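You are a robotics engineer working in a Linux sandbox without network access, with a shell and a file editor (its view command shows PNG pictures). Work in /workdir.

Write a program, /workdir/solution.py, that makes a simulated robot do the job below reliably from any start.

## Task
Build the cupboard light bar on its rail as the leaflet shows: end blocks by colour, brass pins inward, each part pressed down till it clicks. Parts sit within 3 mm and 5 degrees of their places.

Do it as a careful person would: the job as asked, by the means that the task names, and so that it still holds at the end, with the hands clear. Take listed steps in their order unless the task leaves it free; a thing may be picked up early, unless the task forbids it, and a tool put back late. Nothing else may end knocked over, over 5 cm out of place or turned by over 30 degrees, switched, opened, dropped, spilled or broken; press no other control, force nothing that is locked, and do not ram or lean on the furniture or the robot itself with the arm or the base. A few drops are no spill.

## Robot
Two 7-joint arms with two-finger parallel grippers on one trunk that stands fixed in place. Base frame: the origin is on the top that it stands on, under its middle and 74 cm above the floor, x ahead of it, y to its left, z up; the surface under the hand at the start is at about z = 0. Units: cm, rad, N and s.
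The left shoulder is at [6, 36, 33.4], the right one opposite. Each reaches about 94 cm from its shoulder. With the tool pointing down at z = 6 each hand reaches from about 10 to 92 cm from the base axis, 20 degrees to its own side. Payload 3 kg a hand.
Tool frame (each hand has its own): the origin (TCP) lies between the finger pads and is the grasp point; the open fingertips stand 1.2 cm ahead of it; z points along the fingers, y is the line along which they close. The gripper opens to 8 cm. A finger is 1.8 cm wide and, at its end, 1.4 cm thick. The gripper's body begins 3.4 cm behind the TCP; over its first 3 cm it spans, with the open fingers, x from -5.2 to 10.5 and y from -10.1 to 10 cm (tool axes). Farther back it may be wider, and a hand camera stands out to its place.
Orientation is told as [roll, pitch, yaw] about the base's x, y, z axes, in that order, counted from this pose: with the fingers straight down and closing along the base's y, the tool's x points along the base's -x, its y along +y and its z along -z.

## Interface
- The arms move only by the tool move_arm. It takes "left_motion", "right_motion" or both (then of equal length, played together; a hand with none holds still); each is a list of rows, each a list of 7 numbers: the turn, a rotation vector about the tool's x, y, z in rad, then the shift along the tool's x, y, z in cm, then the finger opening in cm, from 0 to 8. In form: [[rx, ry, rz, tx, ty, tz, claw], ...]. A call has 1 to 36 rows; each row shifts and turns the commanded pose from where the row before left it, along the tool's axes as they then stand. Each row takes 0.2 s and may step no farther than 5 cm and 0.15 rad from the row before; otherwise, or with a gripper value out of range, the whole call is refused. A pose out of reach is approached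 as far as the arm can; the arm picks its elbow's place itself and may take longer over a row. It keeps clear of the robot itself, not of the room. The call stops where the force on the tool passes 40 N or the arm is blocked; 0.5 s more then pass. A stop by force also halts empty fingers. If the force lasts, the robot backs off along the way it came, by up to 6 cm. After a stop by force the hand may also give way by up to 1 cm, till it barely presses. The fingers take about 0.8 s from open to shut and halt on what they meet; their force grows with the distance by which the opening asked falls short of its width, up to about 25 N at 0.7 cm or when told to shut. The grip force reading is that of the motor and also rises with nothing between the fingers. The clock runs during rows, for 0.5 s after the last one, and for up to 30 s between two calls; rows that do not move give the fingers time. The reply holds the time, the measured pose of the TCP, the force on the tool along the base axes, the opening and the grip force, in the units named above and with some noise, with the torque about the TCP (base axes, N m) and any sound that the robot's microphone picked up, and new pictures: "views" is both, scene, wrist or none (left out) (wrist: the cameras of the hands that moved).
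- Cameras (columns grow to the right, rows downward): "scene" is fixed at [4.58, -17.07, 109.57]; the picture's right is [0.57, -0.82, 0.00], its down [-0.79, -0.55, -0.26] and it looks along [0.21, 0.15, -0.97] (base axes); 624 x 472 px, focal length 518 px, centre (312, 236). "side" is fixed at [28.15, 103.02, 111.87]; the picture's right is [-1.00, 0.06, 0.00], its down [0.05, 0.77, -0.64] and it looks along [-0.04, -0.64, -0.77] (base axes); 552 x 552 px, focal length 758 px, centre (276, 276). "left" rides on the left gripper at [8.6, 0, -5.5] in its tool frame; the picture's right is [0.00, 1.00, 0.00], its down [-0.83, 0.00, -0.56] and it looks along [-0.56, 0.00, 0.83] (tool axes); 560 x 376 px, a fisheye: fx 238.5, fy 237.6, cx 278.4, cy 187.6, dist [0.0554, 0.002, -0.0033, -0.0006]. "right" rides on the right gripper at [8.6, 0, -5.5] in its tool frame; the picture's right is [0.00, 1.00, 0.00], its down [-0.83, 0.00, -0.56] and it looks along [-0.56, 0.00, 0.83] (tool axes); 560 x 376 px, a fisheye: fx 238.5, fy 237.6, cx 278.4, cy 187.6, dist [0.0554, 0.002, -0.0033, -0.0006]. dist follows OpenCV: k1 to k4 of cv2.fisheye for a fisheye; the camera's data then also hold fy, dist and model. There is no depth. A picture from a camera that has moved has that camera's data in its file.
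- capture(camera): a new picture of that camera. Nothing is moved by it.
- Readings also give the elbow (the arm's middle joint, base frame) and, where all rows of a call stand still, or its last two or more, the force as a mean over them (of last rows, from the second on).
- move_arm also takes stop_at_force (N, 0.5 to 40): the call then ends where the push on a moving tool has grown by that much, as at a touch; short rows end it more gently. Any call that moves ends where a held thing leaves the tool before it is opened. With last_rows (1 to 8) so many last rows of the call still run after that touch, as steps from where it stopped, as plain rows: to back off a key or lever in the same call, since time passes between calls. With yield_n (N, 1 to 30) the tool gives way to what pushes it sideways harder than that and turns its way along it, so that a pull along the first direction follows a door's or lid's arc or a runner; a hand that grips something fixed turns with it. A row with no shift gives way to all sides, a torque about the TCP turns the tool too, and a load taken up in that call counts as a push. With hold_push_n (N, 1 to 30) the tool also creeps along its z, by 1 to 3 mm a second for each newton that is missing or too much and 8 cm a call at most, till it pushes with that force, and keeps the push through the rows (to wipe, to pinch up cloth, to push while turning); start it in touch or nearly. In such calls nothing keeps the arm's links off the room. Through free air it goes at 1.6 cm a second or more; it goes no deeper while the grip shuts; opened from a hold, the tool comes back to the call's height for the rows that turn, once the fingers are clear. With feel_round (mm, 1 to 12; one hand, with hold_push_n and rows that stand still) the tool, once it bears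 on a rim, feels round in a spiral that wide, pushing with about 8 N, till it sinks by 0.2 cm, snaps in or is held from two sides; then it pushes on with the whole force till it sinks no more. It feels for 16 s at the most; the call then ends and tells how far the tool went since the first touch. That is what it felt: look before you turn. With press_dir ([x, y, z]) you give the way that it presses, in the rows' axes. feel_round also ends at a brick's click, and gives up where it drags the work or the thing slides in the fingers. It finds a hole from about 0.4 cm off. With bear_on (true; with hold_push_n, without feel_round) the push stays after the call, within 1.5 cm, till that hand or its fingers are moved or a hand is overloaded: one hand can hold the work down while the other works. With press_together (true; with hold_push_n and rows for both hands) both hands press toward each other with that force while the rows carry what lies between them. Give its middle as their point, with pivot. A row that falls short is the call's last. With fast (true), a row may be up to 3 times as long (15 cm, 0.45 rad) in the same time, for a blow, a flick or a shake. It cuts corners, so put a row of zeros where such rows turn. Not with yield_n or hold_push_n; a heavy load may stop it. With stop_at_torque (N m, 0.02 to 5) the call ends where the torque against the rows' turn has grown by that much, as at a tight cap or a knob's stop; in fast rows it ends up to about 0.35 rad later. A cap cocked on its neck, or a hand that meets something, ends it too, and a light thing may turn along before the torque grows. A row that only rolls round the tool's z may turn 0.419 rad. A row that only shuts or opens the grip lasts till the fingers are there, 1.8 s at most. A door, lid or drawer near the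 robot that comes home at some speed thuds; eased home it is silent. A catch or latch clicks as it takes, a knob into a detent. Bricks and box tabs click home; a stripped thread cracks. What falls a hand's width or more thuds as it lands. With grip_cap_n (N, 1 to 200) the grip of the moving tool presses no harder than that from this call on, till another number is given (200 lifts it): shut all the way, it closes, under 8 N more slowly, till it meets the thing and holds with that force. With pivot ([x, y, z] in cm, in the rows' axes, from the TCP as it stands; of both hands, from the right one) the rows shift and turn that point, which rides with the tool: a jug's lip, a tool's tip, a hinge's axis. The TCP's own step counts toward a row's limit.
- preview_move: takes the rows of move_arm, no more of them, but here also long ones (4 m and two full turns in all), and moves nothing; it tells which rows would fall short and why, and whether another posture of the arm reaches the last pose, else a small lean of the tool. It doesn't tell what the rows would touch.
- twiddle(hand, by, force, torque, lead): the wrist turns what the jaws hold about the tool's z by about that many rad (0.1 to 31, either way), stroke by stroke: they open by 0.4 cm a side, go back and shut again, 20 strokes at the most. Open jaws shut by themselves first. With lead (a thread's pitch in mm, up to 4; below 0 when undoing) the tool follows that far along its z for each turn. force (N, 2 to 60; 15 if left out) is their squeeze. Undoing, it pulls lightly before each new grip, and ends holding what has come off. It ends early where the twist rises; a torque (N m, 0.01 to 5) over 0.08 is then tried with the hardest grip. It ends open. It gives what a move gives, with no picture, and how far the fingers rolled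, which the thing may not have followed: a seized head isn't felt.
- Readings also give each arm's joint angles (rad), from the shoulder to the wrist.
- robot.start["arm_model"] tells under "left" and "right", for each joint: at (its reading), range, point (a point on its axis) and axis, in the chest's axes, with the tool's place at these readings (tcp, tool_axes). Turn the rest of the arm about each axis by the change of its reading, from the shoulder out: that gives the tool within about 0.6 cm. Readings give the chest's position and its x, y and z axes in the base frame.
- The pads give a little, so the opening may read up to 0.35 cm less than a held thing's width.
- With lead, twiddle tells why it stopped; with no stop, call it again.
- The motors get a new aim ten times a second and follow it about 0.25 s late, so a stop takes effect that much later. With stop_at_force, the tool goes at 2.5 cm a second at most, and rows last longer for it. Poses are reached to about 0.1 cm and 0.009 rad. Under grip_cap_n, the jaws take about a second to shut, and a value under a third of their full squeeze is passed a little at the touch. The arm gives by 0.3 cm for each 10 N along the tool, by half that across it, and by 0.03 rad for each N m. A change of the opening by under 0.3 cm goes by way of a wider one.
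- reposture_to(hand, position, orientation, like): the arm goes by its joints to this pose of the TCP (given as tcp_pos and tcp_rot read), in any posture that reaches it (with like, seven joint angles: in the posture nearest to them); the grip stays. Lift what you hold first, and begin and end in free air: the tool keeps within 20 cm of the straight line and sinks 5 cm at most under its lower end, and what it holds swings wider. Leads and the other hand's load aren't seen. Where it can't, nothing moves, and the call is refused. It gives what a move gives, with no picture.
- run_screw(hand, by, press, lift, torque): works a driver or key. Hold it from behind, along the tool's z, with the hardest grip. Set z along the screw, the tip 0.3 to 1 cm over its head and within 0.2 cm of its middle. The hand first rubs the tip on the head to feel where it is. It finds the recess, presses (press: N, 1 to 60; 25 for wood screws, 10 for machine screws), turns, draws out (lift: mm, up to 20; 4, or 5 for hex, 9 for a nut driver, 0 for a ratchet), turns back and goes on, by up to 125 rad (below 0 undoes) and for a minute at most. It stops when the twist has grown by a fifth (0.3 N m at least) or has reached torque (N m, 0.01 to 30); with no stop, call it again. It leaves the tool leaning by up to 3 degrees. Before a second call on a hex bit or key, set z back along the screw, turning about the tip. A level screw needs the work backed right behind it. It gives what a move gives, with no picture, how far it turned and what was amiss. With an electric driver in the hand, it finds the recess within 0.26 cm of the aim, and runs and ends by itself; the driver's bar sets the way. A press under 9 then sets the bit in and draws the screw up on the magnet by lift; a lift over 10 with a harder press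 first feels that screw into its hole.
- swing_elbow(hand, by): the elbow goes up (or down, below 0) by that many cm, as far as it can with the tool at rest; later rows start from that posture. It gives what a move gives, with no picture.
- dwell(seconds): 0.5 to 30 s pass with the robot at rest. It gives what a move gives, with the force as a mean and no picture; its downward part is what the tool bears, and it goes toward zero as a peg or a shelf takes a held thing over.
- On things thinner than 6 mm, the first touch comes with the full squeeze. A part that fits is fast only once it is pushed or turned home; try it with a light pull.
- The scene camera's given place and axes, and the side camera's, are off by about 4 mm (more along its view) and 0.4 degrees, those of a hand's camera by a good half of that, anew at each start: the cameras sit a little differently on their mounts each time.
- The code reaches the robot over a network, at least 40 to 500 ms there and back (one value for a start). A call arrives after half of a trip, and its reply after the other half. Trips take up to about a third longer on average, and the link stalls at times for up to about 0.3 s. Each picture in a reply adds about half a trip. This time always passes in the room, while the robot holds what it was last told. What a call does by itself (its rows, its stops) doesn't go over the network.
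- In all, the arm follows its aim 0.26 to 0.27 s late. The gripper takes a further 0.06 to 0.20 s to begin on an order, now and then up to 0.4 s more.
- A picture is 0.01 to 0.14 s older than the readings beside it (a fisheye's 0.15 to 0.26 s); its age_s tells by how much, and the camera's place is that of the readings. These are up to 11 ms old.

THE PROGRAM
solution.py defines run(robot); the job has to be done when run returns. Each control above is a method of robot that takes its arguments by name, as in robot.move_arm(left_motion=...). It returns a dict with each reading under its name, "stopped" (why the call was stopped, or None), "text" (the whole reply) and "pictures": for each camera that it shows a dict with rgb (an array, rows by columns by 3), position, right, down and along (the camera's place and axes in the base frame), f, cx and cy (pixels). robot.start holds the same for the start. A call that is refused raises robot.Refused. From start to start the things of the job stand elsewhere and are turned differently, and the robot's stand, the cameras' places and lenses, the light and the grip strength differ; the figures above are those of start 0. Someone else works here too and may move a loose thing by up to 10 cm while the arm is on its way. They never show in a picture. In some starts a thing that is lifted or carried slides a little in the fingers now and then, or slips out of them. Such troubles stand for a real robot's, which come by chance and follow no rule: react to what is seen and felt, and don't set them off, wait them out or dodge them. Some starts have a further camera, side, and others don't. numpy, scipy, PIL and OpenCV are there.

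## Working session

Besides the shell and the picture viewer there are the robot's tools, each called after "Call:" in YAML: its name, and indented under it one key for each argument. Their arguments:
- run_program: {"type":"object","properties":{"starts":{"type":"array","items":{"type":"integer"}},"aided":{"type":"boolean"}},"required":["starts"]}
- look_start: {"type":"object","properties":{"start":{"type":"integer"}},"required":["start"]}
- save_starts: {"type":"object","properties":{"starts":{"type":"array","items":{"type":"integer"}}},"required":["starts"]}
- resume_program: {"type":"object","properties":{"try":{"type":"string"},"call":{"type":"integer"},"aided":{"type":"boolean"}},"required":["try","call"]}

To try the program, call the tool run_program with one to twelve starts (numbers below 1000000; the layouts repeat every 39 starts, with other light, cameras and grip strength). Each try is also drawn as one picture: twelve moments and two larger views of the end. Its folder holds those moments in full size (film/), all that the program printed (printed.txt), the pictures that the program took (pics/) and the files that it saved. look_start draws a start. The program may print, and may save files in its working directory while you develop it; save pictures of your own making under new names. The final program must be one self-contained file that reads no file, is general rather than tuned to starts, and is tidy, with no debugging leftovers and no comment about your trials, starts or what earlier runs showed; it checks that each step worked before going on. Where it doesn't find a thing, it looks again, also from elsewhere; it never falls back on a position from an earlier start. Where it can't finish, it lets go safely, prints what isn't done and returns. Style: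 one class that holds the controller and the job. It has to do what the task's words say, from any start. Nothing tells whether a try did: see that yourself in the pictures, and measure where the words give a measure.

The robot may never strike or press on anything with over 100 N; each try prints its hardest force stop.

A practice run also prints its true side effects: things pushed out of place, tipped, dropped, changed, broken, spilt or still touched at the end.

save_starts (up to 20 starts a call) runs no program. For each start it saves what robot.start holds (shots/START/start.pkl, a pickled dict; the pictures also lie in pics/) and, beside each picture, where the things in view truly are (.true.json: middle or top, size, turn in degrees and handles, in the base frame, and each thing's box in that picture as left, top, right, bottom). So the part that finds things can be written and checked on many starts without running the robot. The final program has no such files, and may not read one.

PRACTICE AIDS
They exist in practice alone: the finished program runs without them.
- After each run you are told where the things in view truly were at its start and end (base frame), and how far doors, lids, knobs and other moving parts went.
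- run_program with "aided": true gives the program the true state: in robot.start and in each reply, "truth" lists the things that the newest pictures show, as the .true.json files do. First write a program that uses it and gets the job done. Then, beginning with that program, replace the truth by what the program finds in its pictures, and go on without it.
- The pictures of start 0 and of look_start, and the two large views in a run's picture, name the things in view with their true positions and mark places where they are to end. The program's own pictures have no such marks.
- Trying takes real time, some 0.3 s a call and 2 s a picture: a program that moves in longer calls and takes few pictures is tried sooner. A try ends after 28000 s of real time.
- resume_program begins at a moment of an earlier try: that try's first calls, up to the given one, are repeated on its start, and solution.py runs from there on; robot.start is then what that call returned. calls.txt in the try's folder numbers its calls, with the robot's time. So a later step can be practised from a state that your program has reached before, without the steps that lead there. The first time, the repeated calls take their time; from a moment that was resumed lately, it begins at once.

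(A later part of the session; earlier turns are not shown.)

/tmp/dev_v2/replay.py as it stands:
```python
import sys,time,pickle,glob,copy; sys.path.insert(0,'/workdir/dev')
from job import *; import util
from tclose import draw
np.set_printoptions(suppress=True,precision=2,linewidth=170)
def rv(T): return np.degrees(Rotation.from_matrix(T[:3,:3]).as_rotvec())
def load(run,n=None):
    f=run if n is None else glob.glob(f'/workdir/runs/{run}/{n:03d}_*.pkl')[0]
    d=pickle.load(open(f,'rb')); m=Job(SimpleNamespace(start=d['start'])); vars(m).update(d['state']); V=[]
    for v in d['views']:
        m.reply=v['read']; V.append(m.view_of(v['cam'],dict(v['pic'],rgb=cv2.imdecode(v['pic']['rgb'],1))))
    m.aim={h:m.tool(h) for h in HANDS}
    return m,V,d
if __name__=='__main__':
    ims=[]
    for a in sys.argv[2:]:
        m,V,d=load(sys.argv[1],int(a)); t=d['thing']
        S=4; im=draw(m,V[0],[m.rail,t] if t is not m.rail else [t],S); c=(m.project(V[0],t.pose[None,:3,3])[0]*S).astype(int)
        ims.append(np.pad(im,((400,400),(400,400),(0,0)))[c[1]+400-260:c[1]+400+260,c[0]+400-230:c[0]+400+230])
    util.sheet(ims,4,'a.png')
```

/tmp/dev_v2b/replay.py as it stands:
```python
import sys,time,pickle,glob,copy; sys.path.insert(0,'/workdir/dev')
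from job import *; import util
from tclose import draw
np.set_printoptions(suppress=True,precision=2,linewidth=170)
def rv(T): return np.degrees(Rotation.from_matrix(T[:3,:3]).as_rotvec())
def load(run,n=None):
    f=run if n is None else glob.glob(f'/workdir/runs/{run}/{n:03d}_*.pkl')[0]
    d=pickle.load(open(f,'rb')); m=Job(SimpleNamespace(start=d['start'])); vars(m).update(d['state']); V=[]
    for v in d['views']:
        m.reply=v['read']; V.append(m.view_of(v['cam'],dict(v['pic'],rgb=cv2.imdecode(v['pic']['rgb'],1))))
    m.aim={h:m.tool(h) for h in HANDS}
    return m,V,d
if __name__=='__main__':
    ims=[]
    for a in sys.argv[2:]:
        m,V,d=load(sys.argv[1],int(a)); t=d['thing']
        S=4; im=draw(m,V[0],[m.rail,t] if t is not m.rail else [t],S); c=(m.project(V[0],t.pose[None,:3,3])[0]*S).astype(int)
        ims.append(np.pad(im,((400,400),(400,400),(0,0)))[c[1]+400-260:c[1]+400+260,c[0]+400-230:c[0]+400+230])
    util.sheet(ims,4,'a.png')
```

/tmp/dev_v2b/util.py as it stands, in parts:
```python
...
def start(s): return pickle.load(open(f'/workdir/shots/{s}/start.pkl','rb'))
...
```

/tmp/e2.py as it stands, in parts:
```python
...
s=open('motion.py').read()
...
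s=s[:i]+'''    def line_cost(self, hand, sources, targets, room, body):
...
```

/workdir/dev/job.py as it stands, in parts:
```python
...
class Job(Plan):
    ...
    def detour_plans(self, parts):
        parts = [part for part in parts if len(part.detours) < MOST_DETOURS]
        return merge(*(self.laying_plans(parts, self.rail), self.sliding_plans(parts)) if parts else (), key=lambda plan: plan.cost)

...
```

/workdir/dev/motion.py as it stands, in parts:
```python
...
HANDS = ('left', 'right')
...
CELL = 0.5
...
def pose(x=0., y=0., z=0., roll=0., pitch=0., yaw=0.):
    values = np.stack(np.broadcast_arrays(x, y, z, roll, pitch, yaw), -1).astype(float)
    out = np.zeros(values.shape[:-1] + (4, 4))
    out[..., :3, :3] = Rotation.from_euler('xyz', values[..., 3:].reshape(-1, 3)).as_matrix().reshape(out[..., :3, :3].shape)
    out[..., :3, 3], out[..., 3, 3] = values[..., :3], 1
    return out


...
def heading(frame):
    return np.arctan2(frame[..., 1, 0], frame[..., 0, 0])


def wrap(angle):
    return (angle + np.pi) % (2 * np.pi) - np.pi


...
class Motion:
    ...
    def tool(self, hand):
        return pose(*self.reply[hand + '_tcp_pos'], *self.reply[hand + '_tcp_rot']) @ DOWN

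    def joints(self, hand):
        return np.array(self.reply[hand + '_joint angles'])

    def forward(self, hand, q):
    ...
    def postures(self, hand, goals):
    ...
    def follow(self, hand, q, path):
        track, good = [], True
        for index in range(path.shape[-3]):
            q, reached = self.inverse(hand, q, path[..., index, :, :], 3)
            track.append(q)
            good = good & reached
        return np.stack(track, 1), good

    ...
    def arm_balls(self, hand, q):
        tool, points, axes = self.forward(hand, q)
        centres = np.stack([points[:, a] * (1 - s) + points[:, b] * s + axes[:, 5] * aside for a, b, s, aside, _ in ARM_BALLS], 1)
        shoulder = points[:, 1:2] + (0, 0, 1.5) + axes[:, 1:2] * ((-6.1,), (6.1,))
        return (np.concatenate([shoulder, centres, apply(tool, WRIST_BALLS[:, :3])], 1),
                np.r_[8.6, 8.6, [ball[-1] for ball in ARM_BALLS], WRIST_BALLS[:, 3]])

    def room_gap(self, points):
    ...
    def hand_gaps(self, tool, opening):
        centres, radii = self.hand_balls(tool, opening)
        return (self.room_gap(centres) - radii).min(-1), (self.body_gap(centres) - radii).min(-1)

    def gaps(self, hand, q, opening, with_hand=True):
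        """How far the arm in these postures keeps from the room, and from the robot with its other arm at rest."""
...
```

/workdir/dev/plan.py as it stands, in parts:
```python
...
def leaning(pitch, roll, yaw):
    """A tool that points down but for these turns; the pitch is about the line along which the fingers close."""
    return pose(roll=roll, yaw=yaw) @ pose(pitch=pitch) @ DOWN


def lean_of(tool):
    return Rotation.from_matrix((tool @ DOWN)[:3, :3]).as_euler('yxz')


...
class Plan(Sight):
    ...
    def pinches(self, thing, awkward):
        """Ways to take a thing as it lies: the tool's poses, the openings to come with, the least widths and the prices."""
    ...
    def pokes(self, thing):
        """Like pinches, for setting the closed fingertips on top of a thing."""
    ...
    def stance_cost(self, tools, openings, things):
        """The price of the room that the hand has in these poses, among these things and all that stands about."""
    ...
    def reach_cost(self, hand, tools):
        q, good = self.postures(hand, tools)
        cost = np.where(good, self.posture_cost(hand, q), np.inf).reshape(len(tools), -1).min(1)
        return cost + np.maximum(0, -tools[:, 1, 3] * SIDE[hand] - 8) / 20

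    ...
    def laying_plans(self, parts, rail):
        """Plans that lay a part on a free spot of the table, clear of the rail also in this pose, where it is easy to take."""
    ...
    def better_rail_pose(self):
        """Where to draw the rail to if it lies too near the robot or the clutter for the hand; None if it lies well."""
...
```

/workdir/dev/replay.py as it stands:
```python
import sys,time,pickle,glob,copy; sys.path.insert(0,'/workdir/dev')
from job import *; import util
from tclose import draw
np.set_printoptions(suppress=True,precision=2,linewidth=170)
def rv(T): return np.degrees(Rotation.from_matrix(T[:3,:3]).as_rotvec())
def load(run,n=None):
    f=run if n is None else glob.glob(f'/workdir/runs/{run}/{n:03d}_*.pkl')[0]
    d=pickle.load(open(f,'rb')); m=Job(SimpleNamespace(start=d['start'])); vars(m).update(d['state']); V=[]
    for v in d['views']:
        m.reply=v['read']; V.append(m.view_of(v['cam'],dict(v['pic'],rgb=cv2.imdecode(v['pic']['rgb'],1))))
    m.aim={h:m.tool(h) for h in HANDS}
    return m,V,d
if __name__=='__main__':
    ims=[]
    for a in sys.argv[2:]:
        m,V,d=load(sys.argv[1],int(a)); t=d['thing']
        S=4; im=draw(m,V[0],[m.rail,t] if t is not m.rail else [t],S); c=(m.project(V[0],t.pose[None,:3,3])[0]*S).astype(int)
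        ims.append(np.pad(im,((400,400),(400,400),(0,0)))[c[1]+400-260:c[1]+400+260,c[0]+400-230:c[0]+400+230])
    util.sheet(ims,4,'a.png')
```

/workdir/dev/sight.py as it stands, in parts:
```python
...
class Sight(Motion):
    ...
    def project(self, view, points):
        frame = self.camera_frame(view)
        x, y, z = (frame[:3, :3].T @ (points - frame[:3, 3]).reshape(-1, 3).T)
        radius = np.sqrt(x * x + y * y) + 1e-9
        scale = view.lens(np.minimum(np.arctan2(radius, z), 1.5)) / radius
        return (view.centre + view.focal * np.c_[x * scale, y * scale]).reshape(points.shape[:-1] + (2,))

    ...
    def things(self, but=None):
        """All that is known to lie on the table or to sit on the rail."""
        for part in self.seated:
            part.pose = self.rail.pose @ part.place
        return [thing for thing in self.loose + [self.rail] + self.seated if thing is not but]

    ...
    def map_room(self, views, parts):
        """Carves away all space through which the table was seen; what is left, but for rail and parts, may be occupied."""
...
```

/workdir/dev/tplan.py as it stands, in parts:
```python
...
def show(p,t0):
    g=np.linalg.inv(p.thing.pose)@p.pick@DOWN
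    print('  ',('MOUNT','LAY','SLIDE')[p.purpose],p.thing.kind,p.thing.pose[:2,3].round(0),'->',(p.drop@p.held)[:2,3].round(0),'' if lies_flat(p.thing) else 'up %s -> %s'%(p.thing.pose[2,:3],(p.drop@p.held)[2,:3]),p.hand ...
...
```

View /workdir/runs/033_start23/film.png

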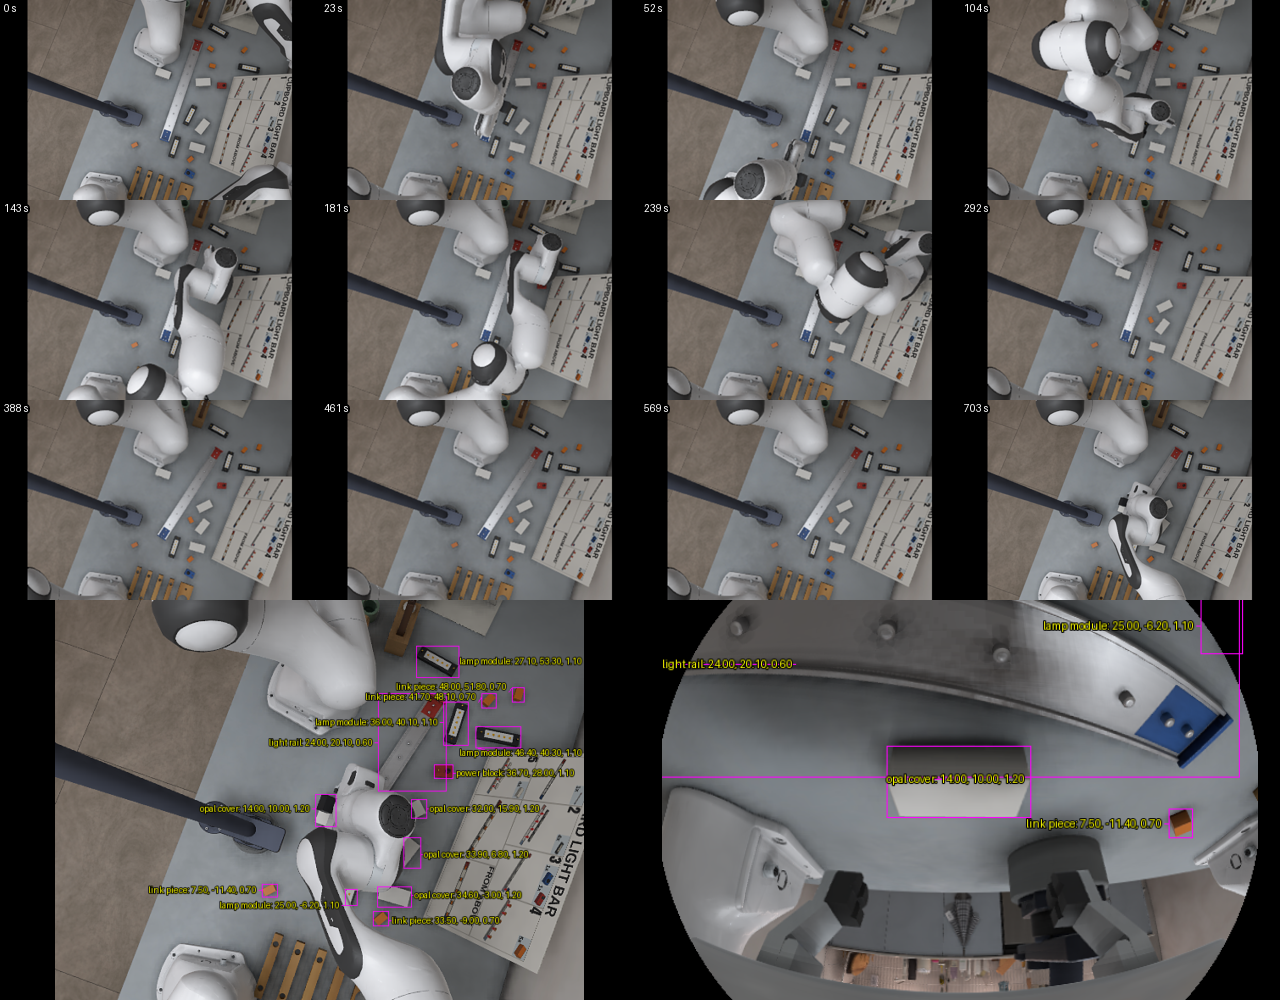

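```bash
cd /workdir/dev; grep -n "" ../runs/033_start23/calls.txt | sed -n '88,112p' | cut -c1-260; ls ../runs/033_start23 ../runs/033_start23/film
```

```text
88:88 195.8 s move_arm
89:89 198.5 s move_arm
90:90 199.8 s move_arm
91:91 201.3 s move_arm
92:92 211.0 s move_arm
93:93 215.2 s reposture_to
94:94 216.7 s move_arm
95:95 218.3 s move_arm
96:96 223.3 s reposture_to
97:97 223.5 s preview_move
98:98 224.6 s move_arm
99:99 224.7 s preview_move
100:100 224.9 s capture
101:101 226.5 s move_arm
102:102 227.5 s reposture_to
103:103 229.3 s move_arm
104:104 230.3 s reposture_to
105:105 231.6 s move_arm
106:106 232.8 s move_arm
107:107 239.3 s move_arm
108:108 241.0 s move_arm
109:109 242.2 s move_arm
110:110 243.7 s move_arm
111:111 245.1 s move_arm
112:112 246.8 s move_arm
../runs/033_start23:
001_survey.pkl
002_pre.pkl
003_pre.pkl
004_pre.pkl
005_pre.pkl
006_tumb.pkl
007_survey.pkl
008_pre.pkl
009_survey.pkl
010_pre.pkl
011_survey.pkl
012_pre.pkl
013_survey.pkl
014_pre.pkl
calls.txt
film
film.png
log.txt
pics
printed.txt
solution.py

../runs/033_start23/film:
00_0s.png
01_23s.png
02_52s.png
03_104s.png
04_143s.png
05_181s.png
06_239s.png
07_292s.png
08_388s.png
09_461s.png
10_569s.png
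11_703s.png
```

View /workdir/runs/033_start23/film/06_239s.png

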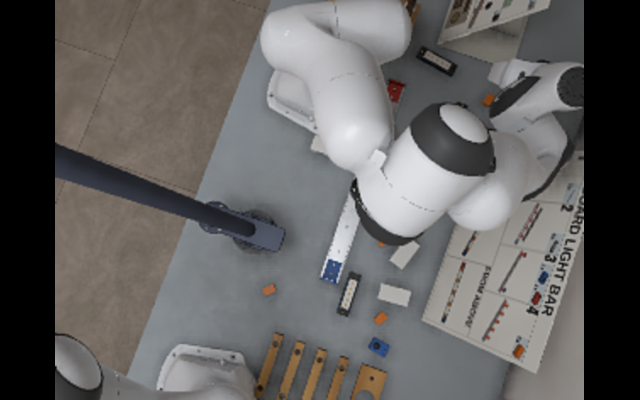

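```bash
cd /workdir/dev; cat > z8.py <<'EOF'
from replay import *
m,V,d=load('033_start23',1); m.map_room(V,m.loose)
m2,V2,d2=load('033_start23',5); h='left'; q=m2.joints(h); print(q, m2.tool(h)[:3,3], m2.reply['left_elbow'])
link=d2['thing']
for p in m.loose: vars(p).update(refusals=[],detours=[],doubts=0)
m.rail_goal=m.better_rail_pose()
for k,f in ((1,2),(2,3),(3,4)):
    pass
mm,_,_=load('033_start23',5); m.loose=mm.loose
part=min(m.loose,key=lambda p:np.linalg.norm(p.pose[:2,3]-(26.2,43.3)))
goal=SimpleNamespace(kind='rail',pose=m.rail_goal)
for p in islice(m.laying_plans([part],goal),6):
    print('%.1f'%p.cost,p.hand,p.drop[:3,3],p.posture)
    if p.hand==h and p.posture[2]<-1:
        tr,g=m.follow(h,p.posture[None],np.array([p.pick,*p.route,p.drop]))
        print(np.c_[tr[0],m.forward(h,tr[0])[1][:,3],np.transpose(m.gaps(h,tr[0],4,False))][::4]); break
EOF
python z8.py
```

```text
[ 1.76  1.04 -1.41  2.96  1.2   1.11  1.9 ] [26.23 43.28  7.57] [8.62, 6.8, 48.21]
16.5 left [48.   52.01  2.05] [ 1.74  0.83 -1.46  2.99  1.06  0.92  1.98]
[[ 1.41  0.78 -1.08  2.91  1.24  0.73  1.9  17.17 12.58 53.23 12.57  5.81]
 [ 1.57  0.73 -1.33  2.93  0.99  0.75  1.9  14.15 13.57 55.69 13.96  5.38]
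 [ 1.47  0.74 -1.28  2.86  0.94  0.68  1.75 16.15 13.78 55.07 14.54  6.03]
 [ 1.38  0.75 -1.23  2.8   0.91  0.61  1.59 18.11 14.31 54.59 12.55  7.15]
 [ 1.28  0.75 -1.17  2.73  0.88  0.53  1.42 20.07 15.22 54.29 10.69  8.72]
 [ 1.18  0.74 -1.11  2.67  0.85  0.44  1.25 22.03 16.58 54.19  8.96 10.74]
 [ 1.06  0.73 -1.05  2.61  0.83  0.34  1.06 23.98 18.46 54.26  7.39 13.2 ]
 [ 0.93  0.7  -0.96  2.55  0.8   0.25  0.87 25.84 20.89 54.48  6.07 16.05]]
```

```bash
cd /workdir/dev; cat > z9.py <<'EOF'
from replay import *
import os
rows=[]
for run in sorted(glob.glob('/workdir/runs/032_*')+glob.glob('/workdir/runs/01[3-8]_*')):
    fs=sorted(glob.glob(run+'/*.pkl')); m=None
    for a,b in zip(fs,fs[1:]):
        if a.endswith('pre.pkl') and b.endswith('meas.pkl'):
            A,B=pickle.load(open(a,'rb')),pickle.load(open(b,'rb'))
            if m is None: m=Job(SimpleNamespace(start=A['start']))
            h=A['views'][0]['cam']
            m.reply=A['views'][0]['read']; qa,Ta=m.joints(h),m.tool(h)
            m.reply=B['views'][0]['read']; qb,Tb=m.joints(h),m.tool(h)
            best=None
            turn=wrap(lean_of(Tb)-lean_of(Ta)); s=np.linspace(0,1,30)
            for ch in (turn,turn-(0,0,2*np.pi*np.sign(turn[2]))):
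                P=leaning(*(lean_of(Ta)+s[:,None]*ch).T); P[:,:3,3]=Ta[:3,3]+s[:,None]*(Tb-Ta)[:3,3]
                tr,g=m.follow(h,qa[None],P); e=abs(tr[0,-1]-qb).max()
                if best is None or e<best[0]: best=(e,tr[0,-1])
            el=m.forward(h,np.array([best[1],qb]))[1][:,3]
            rows.append((np.linalg.norm(el[0]-el[1]),os.path.basename(run),h,qa,best[1],qb,el[1]-el[0]))
rows.sort(key=lambda r:-r[0]); print(len(rows),np.percentile([r[0] for r in rows],[25,50,75,90,95]))
for r in rows[:22]: print('%.1f'%r[0],r[1],r[2][0],r[3].round(1),r[4].round(1),r[5].round(1),r[6].round(0))
pickle.dump(rows,open('/tmp/elb.pkl','wb'))
EOF
python z9.py
```

```text
176 [0.23 0.31 0.43 0.84 1.21]
22.3 032_start14 l [ 1.4  0.3 -0.   2.4  0.6  0.4 -1.8] [ 2.3  0.6 -1.3  3.   1.3  0.5  1.3] [ 0.6  0.3 -0.   2.6  2.7 -0.4 -0.5] [20.  9.  2.]
15.3 014_start9 l [ 1.3  0.2 -1.3  2.9  1.4  0.4 -2.1] [ 1.8  0.4 -1.3  3.   1.3  0.2  0.8] [ 0.3  0.2 -0.   2.8  2.4 -0.3 -0.5] [10. 11.  0.]
5.7 014_start3 l [ 1.1  0.7 -1.   2.3  1.1  0.7 -2.6] [ 2.2  0.3 -1.2  3.   1.3  0.3 -1.9] [ 1.9  0.1 -1.   3.   1.   0.1 -1.7] [4. 4. 1.]
4.4 032_start14 l [ 1.   0.6 -1.1  2.5  1.1  0.6  0.1] [ 2.2  0.4 -1.2  2.9  1.3  0.3  1.3] [ 2.   0.2 -1.   2.9  1.1  0.2  1.4] [3. 2. 1.]
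1.8 014_start5 l [ 1.1  0.5 -0.   2.1  0.   0.6 -2.9] [ 1.7  0.6 -0.5  2.1  0.5  0.5 -0.7] [ 1.6  0.6 -0.4  2.1  0.4  0.5 -0.7] [2. 1. 0.]
1.5 014_start5 r [ 0.8  0.8  0.4  1.6 -0.4  0.8 -2.9] [ 0.6  0.6  0.5  2.1 -0.5  0.5 -3.2] [ 0.6  0.6  0.6  2.1 -0.6  0.6 -3.1] [ 1. -1. -0.]
1.5 032_start14 r [ 1.3  0.5 -0.   2.1  0.   0.5  0.1] [ 1.2  0.9  0.   1.4 -0.   0.9 -0.3] [ 1.1  0.9  0.1  1.4 -0.1  0.9 -0.3] [ 1. -0. -0.]
1.3 032_start16 l [ 1.1  0.8 -0.1  1.6 -0.3  0.6 -1.8] [ 1.5  0.4 -0.3  2.3  0.   0.7 -0.4] [ 1.4  0.4 -0.2  2.3 -0.   0.7 -0.3] [1. 0. 0.]
1.2 014_start12 r [ 1.4  0.2  0.1  2.5 -0.   0.6 -0. ] [ 1.2  0.6 -0.   1.9 -0.1  0.9 -0.3] [ 1.1  0.6  0.1  1.9 -0.2  0.9 -0.2] [ 1. -0. -0.]
1.2 032_start14 r [ 1.3  0.5  0.   2.2 -0.   0.5 -0.7] [ 1.2  0.5 -0.1  2.2  0.1  0.5 -0.5] [ 1.2  0.5 -0.   2.2  0.   0.4 -0.5] [ 1. -0.  0.]
1.1 014_start11 r [ 1.3  0.3  0.   2.6 -0.   0.3 -1.2] [ 1.2  0.3 -0.2  2.5  0.2  0.3 -0.7] [ 1.1  0.3 -0.1  2.5  0.1  0.3 -0.6] [ 1. -1.  0.]
1.0 032_start5 l [ 1.   0.5  0.   2.1 -0.   0.6 -2.1] [ 1.5  0.5 -0.3  2.1  0.3  0.5 -0.6] [ 1.4  0.5 -0.2  2.1  0.2  0.5 -0.6] [1. 0. 0.]
1.0 032_start8 l [ 1.5  0.8 -0.4  1.7  0.5  0.8  1.5] [ 1.2  0.5 -0.   2.1  0.   0.5 -0.4] [ 1.1  0.5  0.   2.1 -0.   0.5 -0.4] [ 1.  0. -0.]
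1.0 014_start2 r [ 0.7  0.3  0.7  2.6  0.1  0.4 -2.1] [ 0.6  0.6  0.5  2.1 -0.5  0.8 -3.2] [ 0.5  0.6  0.6  2.1 -0.6  0.8 -3.2] [ 1. -0. -0.]
0.9 014_start5 r [ 1.3  0.2  0.   2.7 -0.   0.3 -2. ] [ 1.5  0.4 -0.3  2.3  0.3  0.4 -0.7] [ 1.5  0.5 -0.4  2.3  0.4  0.4 -0.7] [-1.  0. -0.]
0.9 014_start1 l [ 0.5  0.  -0.1  2.9  0.   0.2 -1.2] [ 1.1  0.5  0.1  2.2 -0.1  0.4 -0.4] [ 1.   0.5  0.1  2.2 -0.1  0.4 -0.3] [ 1.  0. -0.]
0.9 014_start2 l [ 0.9  0.5  0.   2.1 -0.   0.5 -1.3] [ 1.2  0.5 -0.1  2.2  0.1  0.5 -0.5] [ 1.2  0.5 -0.   2.2  0.   0.5 -0.5] [1. 0. 0.]
0.9 014_start9 r [ 1.1  0.8  0.   1.5 -0.   0.8 -1.2] [ 0.8  0.8  0.5  1.7 -0.5  0.7 -3.2] [ 0.7  0.8  0.5  1.7 -0.6  0.8 -3.2] [ 1. -0. -0.]
0.8 014_start3 r [ 0.9  0.5  0.   2.1 -0.   0.5 -1.3] [ 1.3  0.5 -0.1  2.1  0.1  0.5 -0.5] [ 1.2  0.5 -0.   2.1  0.   0.5 -0.4] [ 1. -0.  0.]
0.8 014_start13 r [ 1.   0.6  0.   1.9 -0.   0.6 -2.1] [ 1.4  0.6 -0.3  2.   0.3  0.6 -0.6] [ 1.5  0.6 -0.3  2.   0.3  0.6 -0.6] [-1.  0. -0.]
0.8 014_start13 l [ 1.1  0.6  0.1  1.9 -0.1  0.6 -0.7] [ 1.1  0.5 -0.   2.2  0.   0.4 -0.5] [ 1.1  0.5  0.   2.2 -0.   0.4 -0.4] [1. 0. 0.]
0.7 032_start8 r [ 1.3  0.6 -0.3  1.9  0.3  0.6  0.9] [ 1.1  0.4  0.   2.3 -0.   0.4 -0.4] [ 1.   0.4  0.1  2.3 -0.1  0.4 -0.4] [ 1. -0. -0.]
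```

```bash
cd /workdir/dev; cat > peek.py <<'EOF'

def run(robot):
    print({k: v for k, v in robot.start.items() if 'left' in k or k == 'time'})
EOF
python build.py peek.py
```

```text
1645 lines
```

Call:
resume_program:
  try: "033_start23"
  call: 107

```text
start 23: the program ran to its end; ended at 236 s after 0 calls; force stops 0; side effects: lb link4 is still touched; picture: runs/034_start23/film.png
truly, at the start (base frame, cm): light rail middle [19.6, 20.1, 0.6], turned -90.0 degrees; lamp module middle [46.4, 40.3, 1.1], turned -173.0 degrees; lamp module middle [27.1, 53.3, 1.1], turned 169.0 degrees; lamp module middle [27.1, 9.8, 1.1], turned -98.0 degrees; lamp module middle [25.0, -6.2, 1.1], turned -90.0 degrees; power block middle [36.7, 28.0, 1.1], turned -164.0 degrees; sensor block middle [35.2, -15.1, 1.1], turned 170.0 degrees; link piece middle [41.7, 48.1, 0.7], turned -112.0 degrees; link piece middle [29.6, 35.6, 0.7], turned -176.0 degrees; link piece middle [7.5, -11.4, 0.7], turned -134.0 degrees; link piece middle [33.5, -9.0, 0.7], turned -121.0 degrees; link piece middle [26.2, 43.3, 0.7], turned -16.0 degrees; opal cover middle [27.8, 26.5, 1.2], turned 22.0 degrees; opal cover middle [8.9, 24.3, 1.2], turned -1.0 degrees; opal cover middle [33.9, 6.8, 1.2], turned -109.0 degrees; opal cover middle [34.6, -3.0, 1.2], turned -176.0 degrees
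truly, at the end (base frame, cm): light rail middle [19.6, 20.1, 0.6], turned -90.0 degrees; lamp module middle [46.4, 40.3, 1.1], turned -173.0 degrees; lamp module middle [27.1, 53.3, 1.1], turned 169.0 degrees; lamp module middle [36.0, 40.1, 1.1], turned 90.0 degrees; lamp module middle [25.0, -6.2, 1.1], turned -90.0 degrees; power block middle [36.7, 28.0, 1.1], turned -164.0 degrees; sensor block middle [35.2, -15.1, 1.1], turned 170.0 degrees; link piece middle [41.7, 48.1, 0.7], turned -112.0 degrees; link piece middle [28.0, 7.9, 0.7], turned 135.0 degrees; link piece middle [7.5, -11.4, 0.7], turned -134.0 degrees; link piece middle [33.5, -9.0, 0.7], turned -121.0 degrees; link piece middle [48.0, 52.0, 4.7], turned -90.0 degrees; opal cover middle [32.0, 16.0, 1.2], turned 45.0 degrees; opal cover middle [8.9, 24.3, 1.2], turned -1.0 degrees; opal cover middle [33.9, 6.8, 1.2], turned -109.0 degrees; opal cover middle [34.6, -3.0, 1.2], turned -176.0 degrees
{'time': 235.7, 'left_tcp_pos': [48.03, 51.99, 6.11], 'left_tcp_rot': [0.0, -0.381, 1.573], 'left_force': [0.4, 0.2, -0.1], 'left_mean force': [-0.12, 0.03, -0.35], 'left_ft_torque': [0.01, -0.02, -0.02], 'left_opening': 1.73, 'left_finger_force': 39.7, 'left_joint angles': [1.122, 0.976, -1.105, 2.489, 1.22, 0.496, 0.606], 'left_elbow': [24.81, 13.81, 47.82], "left joints allow a turn about the tool's z of": [5.76, -1.571], 'the left forearm leant on something, up to 6 N': ''}
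```

```bash
cd /workdir/dev; for s in 10 18 27 28 31 36; do echo == $s; grep -v "^  pre \|^  meas \|survey" ../runs/033_start$s/log.txt | cut -c1-200; done; cat twhy.py; cat tmap.py; python - <<'EOF'
import pickle,glob,numpy as np
Q=[]
for f in glob.glob('/workdir/runs/03*/*_pre.pkl')+glob.glob('/workdir/runs/03*/*_meas.pkl')+glob.glob('/workdir/runs/03*/*_round.pkl')+glob.glob('/workdir/runs/01*/*_meas.pkl'):
    for v in pickle.load(open(f,'rb'))['views']: Q+=[v['read']['left_joint angles'],v['read']['right_joint angles']]
Q=np.unique(np.array(Q),axis=0); Q.sort(0); print(Q[:4],Q[-6:],sep='\n')
EOF
```

```text
== 10
55 LAY link [11.7 24.2] -> [22.   7.3  0. ]  right cost 18.2 grip [-0.  -0.5  2. ] [-0.38  0.  ] [-0.38  0.  ] q [ 1.2  0.6  0.2  2.1  0.6  0.5 -1.8]
  85 it found no way there; nothing moved
  85 PREVIEW right hand would fall short: row 15 (row 15: the arm would meet the robot's body; short by 1.0 cm and 0.017 rad; no clear posture reaches the last pose from here; it does with the tool tu
  85 plan fails
85 LAY link [11.7 24.2] -> [22.   7.3  0. ]  right cost 19.2 grip [-0.  -0.5  2. ] [-0.38  0.  ] [-0.38  0.  ] q [ 0.6  0.7  0.7  2.1 -0.2  0.4 -1.2]
  85 it found no way there; nothing moved
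  85 PREVIEW right hand would fall short: row 15 (row 15: the arm would meet the robot's body; short by 0.8 cm and 0.017 rad; no clear posture reaches the last pose from here; it does with the tool tu
  85 plan fails
85 LAY link [11.7 24.2] -> [22.   7.3  0. ]  right cost 19.7 grip [-0.  -0.5  2. ] [-0.38  0.  ] [-0.38  0.  ] q [ 0.4  1.   1.   2.  -0.9  0.6 -0.8]
  90 PREVIEW right hand would fall short: row 1 (row 1: the arm would meet the robot's body; short by 1.6 cm and 0.0 rad; no clear posture reaches the last pose from here; it does with the tool turned
  90 plan fails
90 SLIDE link [11.7 24.2] -> [14.8 16.8  0. ]  left cost 21.0 grip [-0.2 -0.4  2.8] [0.93 0.  ] [0.93 0.  ] q [1.1 0.1 0.  2.9 0.  1.1 0. ]
  206 it found no way there; nothing moved
  232 looked round #4 [17.19 44.54] 6
232 SLIDE lamp [17.2 44.5] -> [19.3 42.4 -0. ]  left cost 52.6 grip [-2.9  0.6  2.8] [0.93 0.  ] [0.93 0.  ] q [-0.   0.  -0.   3.  -0.4  1.1 -0.1]
312 SLIDE lamp [18.6 43.2] -> [20.7 38.1 -0. ]  right cost 31.8 grip [-2.8 -0.1  2.9] [0.85 0.  ] [0.85 0.  ] q [1.  1.2 0.4 1.  0.6 1.  1.3]
417 MOUNT lamp [20.2 39.1] -> [29.2  4.3  0.5]  right cost 21.5 grip [-1.5 -0.   2.1] [0.5 0. ] [0.5 0. ] q [ 0.7  1.1  0.7  1.4 -0.2  0.6  2. ]
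417 LAY link [12.7 22.7] -> [22.   7.3  0. ]  right cost 16.0 grip [-0.  -0.   2.1] [0.7 0. ] [0.7 0. ] q [ 1.4  0.5 -0.1  2.1  1.2  0.8  0.8]
  443 it found no way there; nothing moved
473 MOUNT link [22.   7.4] -> [29.1  9.3  1.9]  right cost 0.7 grip [0.  0.  1.8] [0. 0.] [0. 0.] q [ 1.2  0.3  0.   2.5  0.   0.3 -0.4]
== 18
62 SLIDE link [13.6 26.7] -> [10.5 19.3  0. ]  right cost 30.0 grip [-0.2 -0.4  2.8] [0.93 0.  ] [0.93 0.  ] q [1.2 0.6 0.2 2.  2.  0.5 0.6]
  98 PREVIEW right hand would fall short: row 1, 2 (row 1: the arm would meet the robot's body; short by 1.5 cm and 0.0 rad; another posture of the arm reaches the last pose)
  98 plan fails
98 SLIDE link [13.6 26.7] -> [ 7.9 21.1  0. ]  right cost 30.4 grip [-0.1 -0.4  2.8] [0.93 0.  ] [0.93 0.  ] q [1.2 0.6 0.1 2.  1.6 0.7 0.7]
178 SLIDE link [ 9.6 22.9] -> [12.6 15.5  0. ]  right cost 20.6 grip [0.1 0.1 2.9] [-0.55  0.  ] [-0.55  0.  ] q [ 0.6  0.8  0.8  2.1 -1.9  0.3  1.4]
296 MOUNT link [12.3 15.9] -> [29.1 17.7  1.9]  right cost 2.7 grip [-0.   0.   1.8] [0. 0.] [-0. -0.] q [ 0.9  0.4  0.5  2.3 -0.4  0.5 -2.4]
== 27
55 SLIDE link [16.7 31. ] -> [24.1 28.   0. ]  right cost 26.7 grip [-1.1 -0.   2.8] [0.93 0.  ] [0.93 0.  ] q [0.9 0.9 0.3 1.5 0.7 1.1 0.9]
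158 LAY link [17.2 30.8] -> [24.   7.1  0. ]  right cost 22.1 grip [-0.8 -0.   2.1] [0.85 0.  ] [0.85 0.  ] q [1.2 0.9 0.  1.5 0.9 1.2 0.8]
  196 PREVIEW right hand would fall short: row 1 (row 1: the arm would meet the robot's body; short by 2.5 cm and 0.0 rad; another posture of the arm reaches the last pose)
  196 plan fails
196 LAY link [17.2 30.8] -> [24.   1.1  0. ]  right cost 22.9 grip [-0.8 -0.   2.1] [0.85 0.  ] [0.85 0.  ] q [1.  0.9 0.3 1.5 0.7 1.1 0.9]
  198 PREVIEW right hand would fall short: row 1 (row 1: the arm would meet the robot's body; short by 2.5 cm and 0.0 rad; another posture of the arm reaches the last pose)
  198 plan fails
198 SLIDE link [17.2 30.8] -> [20.2 23.4  0. ]  left cost 23.8 grip [-0.4  0.1  2.8] [0.93 0.  ] [0.93 0.  ] q [ 0.4  0.1 -0.   2.9 -0.   1.1 -0. ]
274 MOUNT lamp [ 9.3 19.1] -> [30.  -5.9  0.5]  right cost 8.1 grip [-0.  0.  2.] [-0.2  0. ] [-0.2 -0. ] q [ 0.5  0.8  1.   2.2 -1.3  0.7  1.3]
274 MOUNT link [19.8 24.5] -> [30.5 -0.9  1.9]  right cost 4.7 grip [ 0. -0.  2.] [-0.2 -0. ] [-0.2 -0. ] q [ 0.8  0.7  0.5  1.9 -0.2  0.6 -1.5]
== 28
55 LAY link [20.3 38.3] -> [38.  35.4  0. ]  right cost 15.2 grip [-0. -0.  2.] [-0.38  0.  ] [-0.38  0.  ] q [ 0.8  1.4  1.1  1.  -0.7  1.3 -1.6]
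  83 it found no way there; nothing moved
  83 PREVIEW right hand would fall short: row 13 (row 13: the arm would meet the other arm; short by 1.1 cm and 0.017 rad; no clear posture reaches the last pose from here; it does with the tool turne
  83 plan fails
83 LAY link [20.3 38.3] -> [38.  35.4  0. ]  right cost 18.8 grip [-0.2 -0.   2.1] [-0.38 -0.15] [-0.38 -0.15] q [ 0.8  1.2  0.8  1.2 -0.4  0.9 -1.8]
  83 it found no way there; nothing moved
116 MOUNT link [38.  35.3] -> [28.7  7.4  1.9]  right cost 3.5 grip [ 0.  -0.   1.8] [0. 0.] [0. 0.] q [ 1.2  1.1 -0.1  1.   0.1  1.1  0.3]
== 31
  116 looked round #2 [16.85 30.42] 5
116 SLIDE link [16.8 30.4] -> [16.8 22.4  0. ]  left cost 26.3 grip [-0.1 -0.4  2.8] [0.93 0.  ] [0.93 0.  ] q [0.4 0.1 0.  2.9 0.  1.1 0. ]
211 LAY link [16.9 24.1] -> [20.  4.  0.]  right cost 7.2 grip [-0.  0.  2.] [-0.2  0. ] [-0.2  0. ] q [ 1.1  0.6  0.3  2.   0.1  0.6 -1.7]
  240 it found no way there; nothing moved
271 MOUNT link [20.  4.] -> [28.2 -4.   1.9]  right cost 1.5 grip [0.  0.  1.8] [0. 0.] [ 0. -0.] q [ 1.4  0.2 -0.1  2.6  0.1  0.3  0.4]
== 36
56 LAY link [15.6 25.4] -> [22.  5.  0.]  right cost 16.0 grip [-0.  -0.5  2. ] [-0.38  0.  ] [-0.38  0.  ] q [ 1.3  0.6  0.1  2.2  0.1  0.  -0.3]
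116 MOUNT link [22.1  4.8] -> [28.5 -5.   1.9]  right cost 1.6 grip [-0.   0.   1.8] [0. 0.] [-0. -0.] q [ 1.4  0.2 -0.1  2.6  0.1  0.3  0.3]
from tplan import *
for n,xy in ((14,(18,35)),(16,(17,34)),(5,(11,25)),(10,(17,45)),(16,(60,34)),(23,(9,24))):
    m=prepared(n); p=min(m.loose,key=lambda p:np.linalg.norm(p.pose[:2,3]-xy))
    print(n,p.kind,p.pose[:2,3],np.degrees(heading(p.pose)).round(),'wall',m.wall)
    for name,(tools,op,w,price) in (('pinch',m.pinches(p,True)),('poke',m.pokes(p))):
        room,body=m.hand_gaps(tools,op); st=m.stance_cost(tools,op,m.things(p)); ok=np.isfinite(st)
        print('  ',name,len(tools),'room ok',(room>.3).sum(),'body ok',(body>.1).sum(),'best body %.1f'%body.max(),'both',((room>.3)&(body>.1)).sum(),'stance ok',ok.sum(),end=' ')
        if ok.any():
            for h in HANDS:
                q,good=m.postures(h,tools[ok]); r,b=m.gaps(h,q,4,with_hand=False); c=m.reach_cost(h,tools[ok])
                print('|',h,'ik',good.sum(),'room',(good&(r>.2)).sum(),'body',(good&(b>-.3)).sum(),'best %.1f'%(c+st[ok]+price[ok]).min(),end=' ')
        print()
from tplan import *
def hmap(m,S=4):
    H=(m.field<0).sum(2)*CELL
    im=cv2.applyColorMap(np.clip(H*8,0,255).astype(np.uint8),cv2.COLORMAP_JET)[...,::-1].copy(); im[H==0]=200
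    im=cv2.resize(im,None,fx=S,fy=S,interpolation=cv2.INTER_NEAREST)
    px=lambda P:((np.array(P)[...,1::-1]-m.corner[1::-1])/CELL*S+S/2).astype(np.int32)
    for t in m.things():
        cv2.polylines(im,[cv2.convexHull(px(apply(t.pose,outline(t.kind))))],True,(0,0,0),1)
    for y in (36,-36): cv2.circle(im,tuple(map(int,px([6,y]))),int(10/CELL*S),(255,255,255),2)
    return np.ascontiguousarray(im[::-1,::-1])
if __name__=='__main__':
    ims=[]
    for n in map(int,sys.argv[1:]):
        m=prepared(n); ims.append(hmap(m,3)); s=util.start(n)['pictures']['scene']
        ims.append(util.plane(s,[m.corner[0]+m.field.shape[0]*CELL/2,m.corner[1]+70,0],[0,-1,0],[-1,0,0],140,m.field.shape[0]*CELL,CELL/3))
    util.sheet(ims,2,'a.png')
[[-2.651 -1.388 -2.379  0.948 -1.911 -0.358 -3.416]
 [-1.99  -1.375 -1.41   0.955 -0.97  -0.333 -3.409]
 [-1.962 -1.354 -1.34   1.033 -0.965 -0.274 -3.395]
 [-1.45  -1.353 -1.288  1.038 -0.96  -0.241 -3.339]]
[[2.007 1.225 0.836 3.007 2.59  1.84  1.751]
 [2.203 1.234 0.894 3.011 2.594 1.84  1.77 ]
 [2.309 1.625 1.278 3.028 2.597 1.857 1.784]
 [2.445 1.634 2.342 3.032 2.646 1.857 1.785]
 [2.473 1.676 2.566 3.032 2.648 1.864 1.833]
 [2.704 1.696 2.567 3.033 2.684 1.932 1.899]]
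```

```bash
cd /workdir/dev; cat > z8.py <<'EOF'
from replay import *
m,V,d=load('033_start23',1); m.map_room(V,m.loose); h='left'
q=np.array([[1.122,0.976,-1.105,2.489,1.22,0.496,0.606]])
c,r=m.arm_balls(h,q); print(np.c_[c[0],r,m.room_gap(c[0])-r]); print(m.wall)
H=(m.field<=0).sum(2)*CELL
ys=np.arange(20,70,2.); print('   ',''.join('%3d'%y for y in ys))
for x in np.arange(34,66,2.):
    print('%3d'%x,''.join('%3d'%H[int(x/CELL),int((y-m.corner[1])/CELL)] if H[int(x/CELL),int((y-m.corner[1])/CELL)] else '  .' for y in ys))
EOF
python z8.py; cat > twhy.py <<'EOF'
from replay import *
from tplan import show
def ready(run,n):
    import os
    f=f'/tmp/map_{run}_{n}.pkl'; m,V,d=load(run,n)
    if not os.path.exists(f):
        m.map_room(V,m.loose); pickle.dump((m.field,m.corner),open(f,'wb'))
    m.field,m.corner=pickle.load(open(f,'rb'))
    for p in m.loose: vars(p).setdefault('detours',[]); vars(p).setdefault('refusals',[])
    return m
def hmap(m,x0,x1,y0,y1,s=1.):
    H=(m.field<=0).sum(2)*CELL; ys=np.arange(y0,y1,s); print('   ',''.join('%3d'%y for y in ys))
    for x in np.arange(x0,x1,s):
        print('%3d'%x,''.join('%3d'%v if v else '  .' for v in H[int(x/CELL),((ys-m.corner[1])/CELL).astype(int)]))
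def why(m,xy):
    p=min(m.loose,key=lambda p:np.linalg.norm(p.pose[:2,3]-xy))
    print(p.kind,p.pose[:2,3],np.degrees(heading(p.pose)).round(),'wall',m.wall)
    for name,(tools,op,w,price) in (('pinch',m.pinches(p,True)),('poke',m.pokes(p))):
        room,body=m.hand_gaps(tools,op); st=m.stance_cost(tools,op,m.things(p)); ok=np.isfinite(st)
        print('  ',name,len(tools),'room ok',(room>.3).sum(),'body ok',(body>.1).sum(),'best body %.1f'%body.max(),'both',((room>.3)&(body>.1)).sum(),'best min %.1f'%np.minimum(room,body).max(),'stance ok',ok.sum(),end=' ')
        if ok.any():
            for h in HANDS:
                q,good=m.postures(h,tools[ok]); r,b=m.gaps(h,q,4,with_hand=False); c=m.reach_cost(h,tools[ok])
                print('|',h,'ik',good.sum(),'room',(good&(r>.2)).sum(),'body',(good&(b>-.3)).sum(),'best %.1f'%(c+st[ok]+price[ok]).min(),end=' ')
        print()
    t=time.time()
    for x in islice(m.detour_plans([p]),3): show(x,t)
    return p
if __name__=='__main__':
    m=ready(sys.argv[1],int(sys.argv[2])); xy=np.array(sys.argv[3:5],float); why(m,xy)
    if len(sys.argv)>5: hmap(m,max(0,xy[0]-14),xy[0]+26,xy[1]-16,xy[1]+26,1.5)
EOF
python twhy.py 033_start30 2 15.7 41.2 m;  python twhy.py 033_start14 6 20.9 47.5
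```

```text
[[ 0.5  33.35 34.89  8.6  16.95]
 [11.49 38.65 34.89  8.6   8.62]
 [11.68 24.21 42.24  7.   23.03]
 [17.36 12.42 51.1   7.   28.13]
 [24.91 13.75 48.03  7.5  21.17]
 [30.35 20.91 40.41  7.   16.83]
 [34.88 26.87 34.06  6.   13.78]
 [35.76 34.46 29.07  5.   13.82]
 [43.04 37.6  22.63  6.    3.87]
 [37.69 41.02 24.01  4.   11.96]
 [54.03 49.43 12.6   5.    4.97]
 [42.03 49.41 12.6   5.    3.73]
 [48.04 42.37  8.7   3.    3.68]
 [50.04 46.82 19.1   6.    5.46]
 [48.04 44.58 24.67  5.    6.12]
 [48.05 42.72 29.31  5.    5.73]]
65.0
     20 22 24 26 28 30 32 34 36 38 40 42 44 46 48 50 52 54 56 58 60 62 64 66 68
 34   .  .  .  .  .  .  .  .  .  .  .  .  .  .  .  .  .  .  . 14 16 19 29 29 29
 36   .  .  .  .  .  .  .  .  .  .  .  .  .  .  .  .  .  .  . 16 22 28 29 28 28
 38   .  .  .  .  .  .  .  .  .  .  .  .  .  .  .  .  .  .  . 13 21 29 27 29 29
 40   .  .  .  .  .  .  .  .  .  .  .  .  .  .  .  .  .  .  .  5 14 18 22 28 28
 42   1  1  1  2  2  2  2  2  .  .  .  .  .  .  .  .  .  .  .  4  4  4  9 15 19
 44   5  5  5  5  5  5  5  5  .  .  .  .  .  .  .  .  .  .  .  2  1  2  2  3  8
 46   8  8  8  8  8  8  9  9  .  .  .  .  .  .  .  .  .  .  .  .  .  .  .  .  .
 48  11 11 11 11 12 12 12 12  .  .  .  .  .  .  .  .  .  .  .  .  .  .  .  .  .
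 50  14 15 15 15 15 15 15 15 12  .  .  .  .  .  .  .  .  .  .  .  .  .  .  .  .
 52  18 18 18 18 18 18 18 19 15  .  .  .  .  .  .  .  .  .  .  .  .  .  .  .  .
 54  21 21 21 21 21 22 22 20 19  .  .  .  .  .  .  .  .  .  .  .  .  .  .  .  .
 56  24 24 25 25 25 25 25 25 25  .  .  .  .  .  .  .  .  .  .  .  .  .  .  .  .
 58  28 28 28 27 27 28 28 27 27  .  .  .  .  .  .  .  .  .  .  .  .  .  .  .  .
 60  28 27 27 27 27 28 29 23 26 17  .  .  .  .  .  .  .  .  .  .  .  .  .  .  .
 62  27 27 27 27 27 27 27 16 23 18  .  .  .  .  .  .  .  .  .  .  .  .  .  .  .
 64  27 27 27 29 27 27 29  6 17 29 17 17 16  .  .  .  .  . 29 10 10 29 29 29 29
link [15.72 41.17] 156.0 wall 75.0
   pinch 420 room ok 187 body ok 0 best body -1.1 both 0 best min -1.1 stance ok 0 
   poke 2376 room ok 1343 body ok 22 best body 0.7 both 2 best min 0.3 stance ok 2 | left ik 14 room 12 body 12 best 21.7 | right ik 0 room 0 body 0 best inf 
     25 26 28 29 31 32 34 35 37 38 40 41 43 44 46 47 49 50 52 53 55 56 58 59 61 62 64 65
  1   .  .  .  .  .  .  .  .  .  .  .  .  .  .  .  .  .  .  .  .  .  .  .  .  .  .  .  .
  3   .  .  .  .  .  .  .  .  .  .  .  .  .  .  .  .  .  .  .  .  .  .  .  .  .  .  .  .
  4   .  .  .  .  .  .  .  .  .  .  .  .  .  .  .  .  .  .  .  .  .  .  .  .  .  .  .  .
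  6   .  .  .  .  .  .  .  .  .  .  .  .  .  .  .  .  .  .  .  .  .  .  .  2  2  0  .  2
  7   .  .  .  .  .  .  .  .  .  .  .  .  .  .  .  .  .  .  .  .  .  .  4  4  3  .  .  3
  9   .  .  .  .  .  .  .  .  .  .  .  .  .  .  .  .  .  .  .  .  .  5  5  5  3  .  .  3
 10   .  .  .  .  .  .  .  .  .  .  .  .  .  .  .  .  .  .  .  .  .  6  6  5  3  .  .  .
 12   .  .  .  .  .  .  .  .  .  .  .  .  .  .  .  .  .  .  .  .  .  7  9  4  .  .  .  .
 13   .  .  .  .  .  .  .  .  .  .  .  .  .  .  .  .  .  .  .  .  .  .  .  .  .  .  .  .
 15   .  .  .  .  .  .  .  .  .  .  .  .  .  .  .  .  .  .  .  .  .  .  .  .  .  .  .  .
 16   .  .  .  .  .  .  .  .  .  .  .  .  .  .  .  .  .  .  9 10  .  .  .  .  .  .  .  .
 18   .  .  .  .  .  .  .  .  .  .  .  .  .  .  .  .  .  5 12 11  3  .  .  1  .  .  . 11
 19   .  .  .  .  .  .  .  .  .  .  .  .  .  .  .  .  .  4 10  4  3  .  .  .  .  .  . 10
 21   .  .  .  .  .  .  .  .  .  .  .  .  .  .  .  .  .  .  .  .  .  .  .  .  .  .  .  8
 22   .  .  .  .  .  .  .  .  .  .  .  .  .  .  .  .  .  .  .  .  .  .  .  .  .  .  . 11
 24   .  .  .  .  .  .  .  .  .  .  .  .  .  .  .  .  .  .  8  8  8  8 10  8  8  7  2  7
 25   .  .  .  .  .  .  .  .  .  .  .  .  .  .  .  .  .  .  9 20 19 12 10 10  8  7  4  .
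 27   .  .  .  .  .  .  .  .  .  .  .  .  .  .  .  .  .  .  9 20 20 11 10 11  9  7  3  1
 28   .  .  .  .  .  .  .  .  .  .  .  .  .  .  .  .  .  .  8  9  9  8  8  8  8  7  3  .
 30   .  .  .  .  .  .  .  .  .  .  .  .  .  .  .  .  .  .  .  1  2  2  4  2  1  .  .  .
 31   .  .  .  .  .  .  .  .  .  .  .  .  .  .  .  .  .  .  .  .  .  .  .  .  .  .  .  .
 33   .  .  .  .  .  .  .  .  .  .  .  .  .  .  .  .  .  .  .  .  .  .  .  .  .  .  .  .
 34   .  .  .  .  .  .  .  .  .  .  .  .  .  .  .  .  .  .  .  .  .  .  .  .  .  .  .  .
 36   .  .  .  .  .  .  .  .  .  .  .  .  .  .  .  .  .  .  .  .  .  .  1  1  1  1  2  2
 37   .  .  .  .  .  .  .  .  .  .  .  .  .  .  .  .  .  .  .  .  .  .  4  4  4  3  3  4
 39   .  .  .  .  .  .  .  .  .  .  .  .  .  .  .  .  .  .  .  .  .  .  7  7  7  5  1  5
 40   .  .  .  .  .  .  .  .  .  .  .  .  .  .  .  .  .  .  .  .  .  . 10 10 10  7  3  .
link [20.87 47.54] 6.0 wall 74.5
   pinch 420 room ok 55 body ok 224 best body 7.3 both 5 best min 0.4 stance ok 5 | left ik 12 room 10 body 12 best 20.3 | right ik 0 room 0 body 0 best inf 
   poke 2376 room ok 391 body ok 992 best body 8.6 both 8 best min 0.5 stance ok 8 | left ik 6 room 6 body 6 best 14.9 | right ik 0 room 0 body 0 best inf 
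```

```bash
cd /workdir/dev; cat > z8.py <<'EOF'
from replay import *
m,V,d=load('033_start23',1); h='left'
q=np.array([[1.122,0.976,-1.105,2.489,1.22,0.496,0.606]])
im=cv2.imread('/workdir/runs/033_start23/film/06_239s.png'); S=2.5; im=cv2.resize(im,None,fx=S,fy=S)
c,r=m.arm_balls(h,q); v=V[0]; k=400/472
for i,(cc,rr) in enumerate(zip(c[0],r)):
    p=(m.project(v,cc[None])[0]*k+(55.6,0))*S; dist=(cc-v.frame[:3,3])@v.frame[:3,2]
    cv2.circle(im,tuple(p.astype(int).tolist()),int(rr*v.focal[0]/dist*k*S),(0,0,255) if i<10 else (0,200,0),1); cv2.putText(im,str(i),tuple(p.astype(int).tolist()),0,.6,(255,0,0),2)
cv2.imwrite('a.png',im[:800,550:1500]); print(m.forward(h,q)[2][0], m.arms['left'].axes, m.arms['right'].axes, m.arms['left'].at)
EOF
python z8.py
```

```text
[[ 0.    0.   -1.  ]
 [ 0.9   0.43  0.  ]
 [-0.36  0.75 -0.56]
 [ 0.19  0.65  0.74]
 [-0.27 -0.69  0.67]
 [-0.82  0.53  0.21]
 [ 0.   -0.37  0.93]] [[ 0.    0.   -1.  ]
 [-0.19  0.98  0.  ]
 [ 0.2   0.04 -0.98]
 [-0.15  0.99  0.01]
 [-0.79 -0.13  0.6 ]
 [-0.16  0.99  0.  ]
 [ 0.    0.    1.  ]] [[ 0.    0.    1.  ]
 [-0.43  0.9   0.  ]
 [ 0.07  0.03  1.  ]
 [-0.5   0.87  0.01]
 [ 0.75  0.44 -0.49]
 [-0.5   0.86  0.  ]
 [ 0.    0.   -1.  ]] [-0.2  -0.2   0.04  2.42  0.01  0.93 -0.16]
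```

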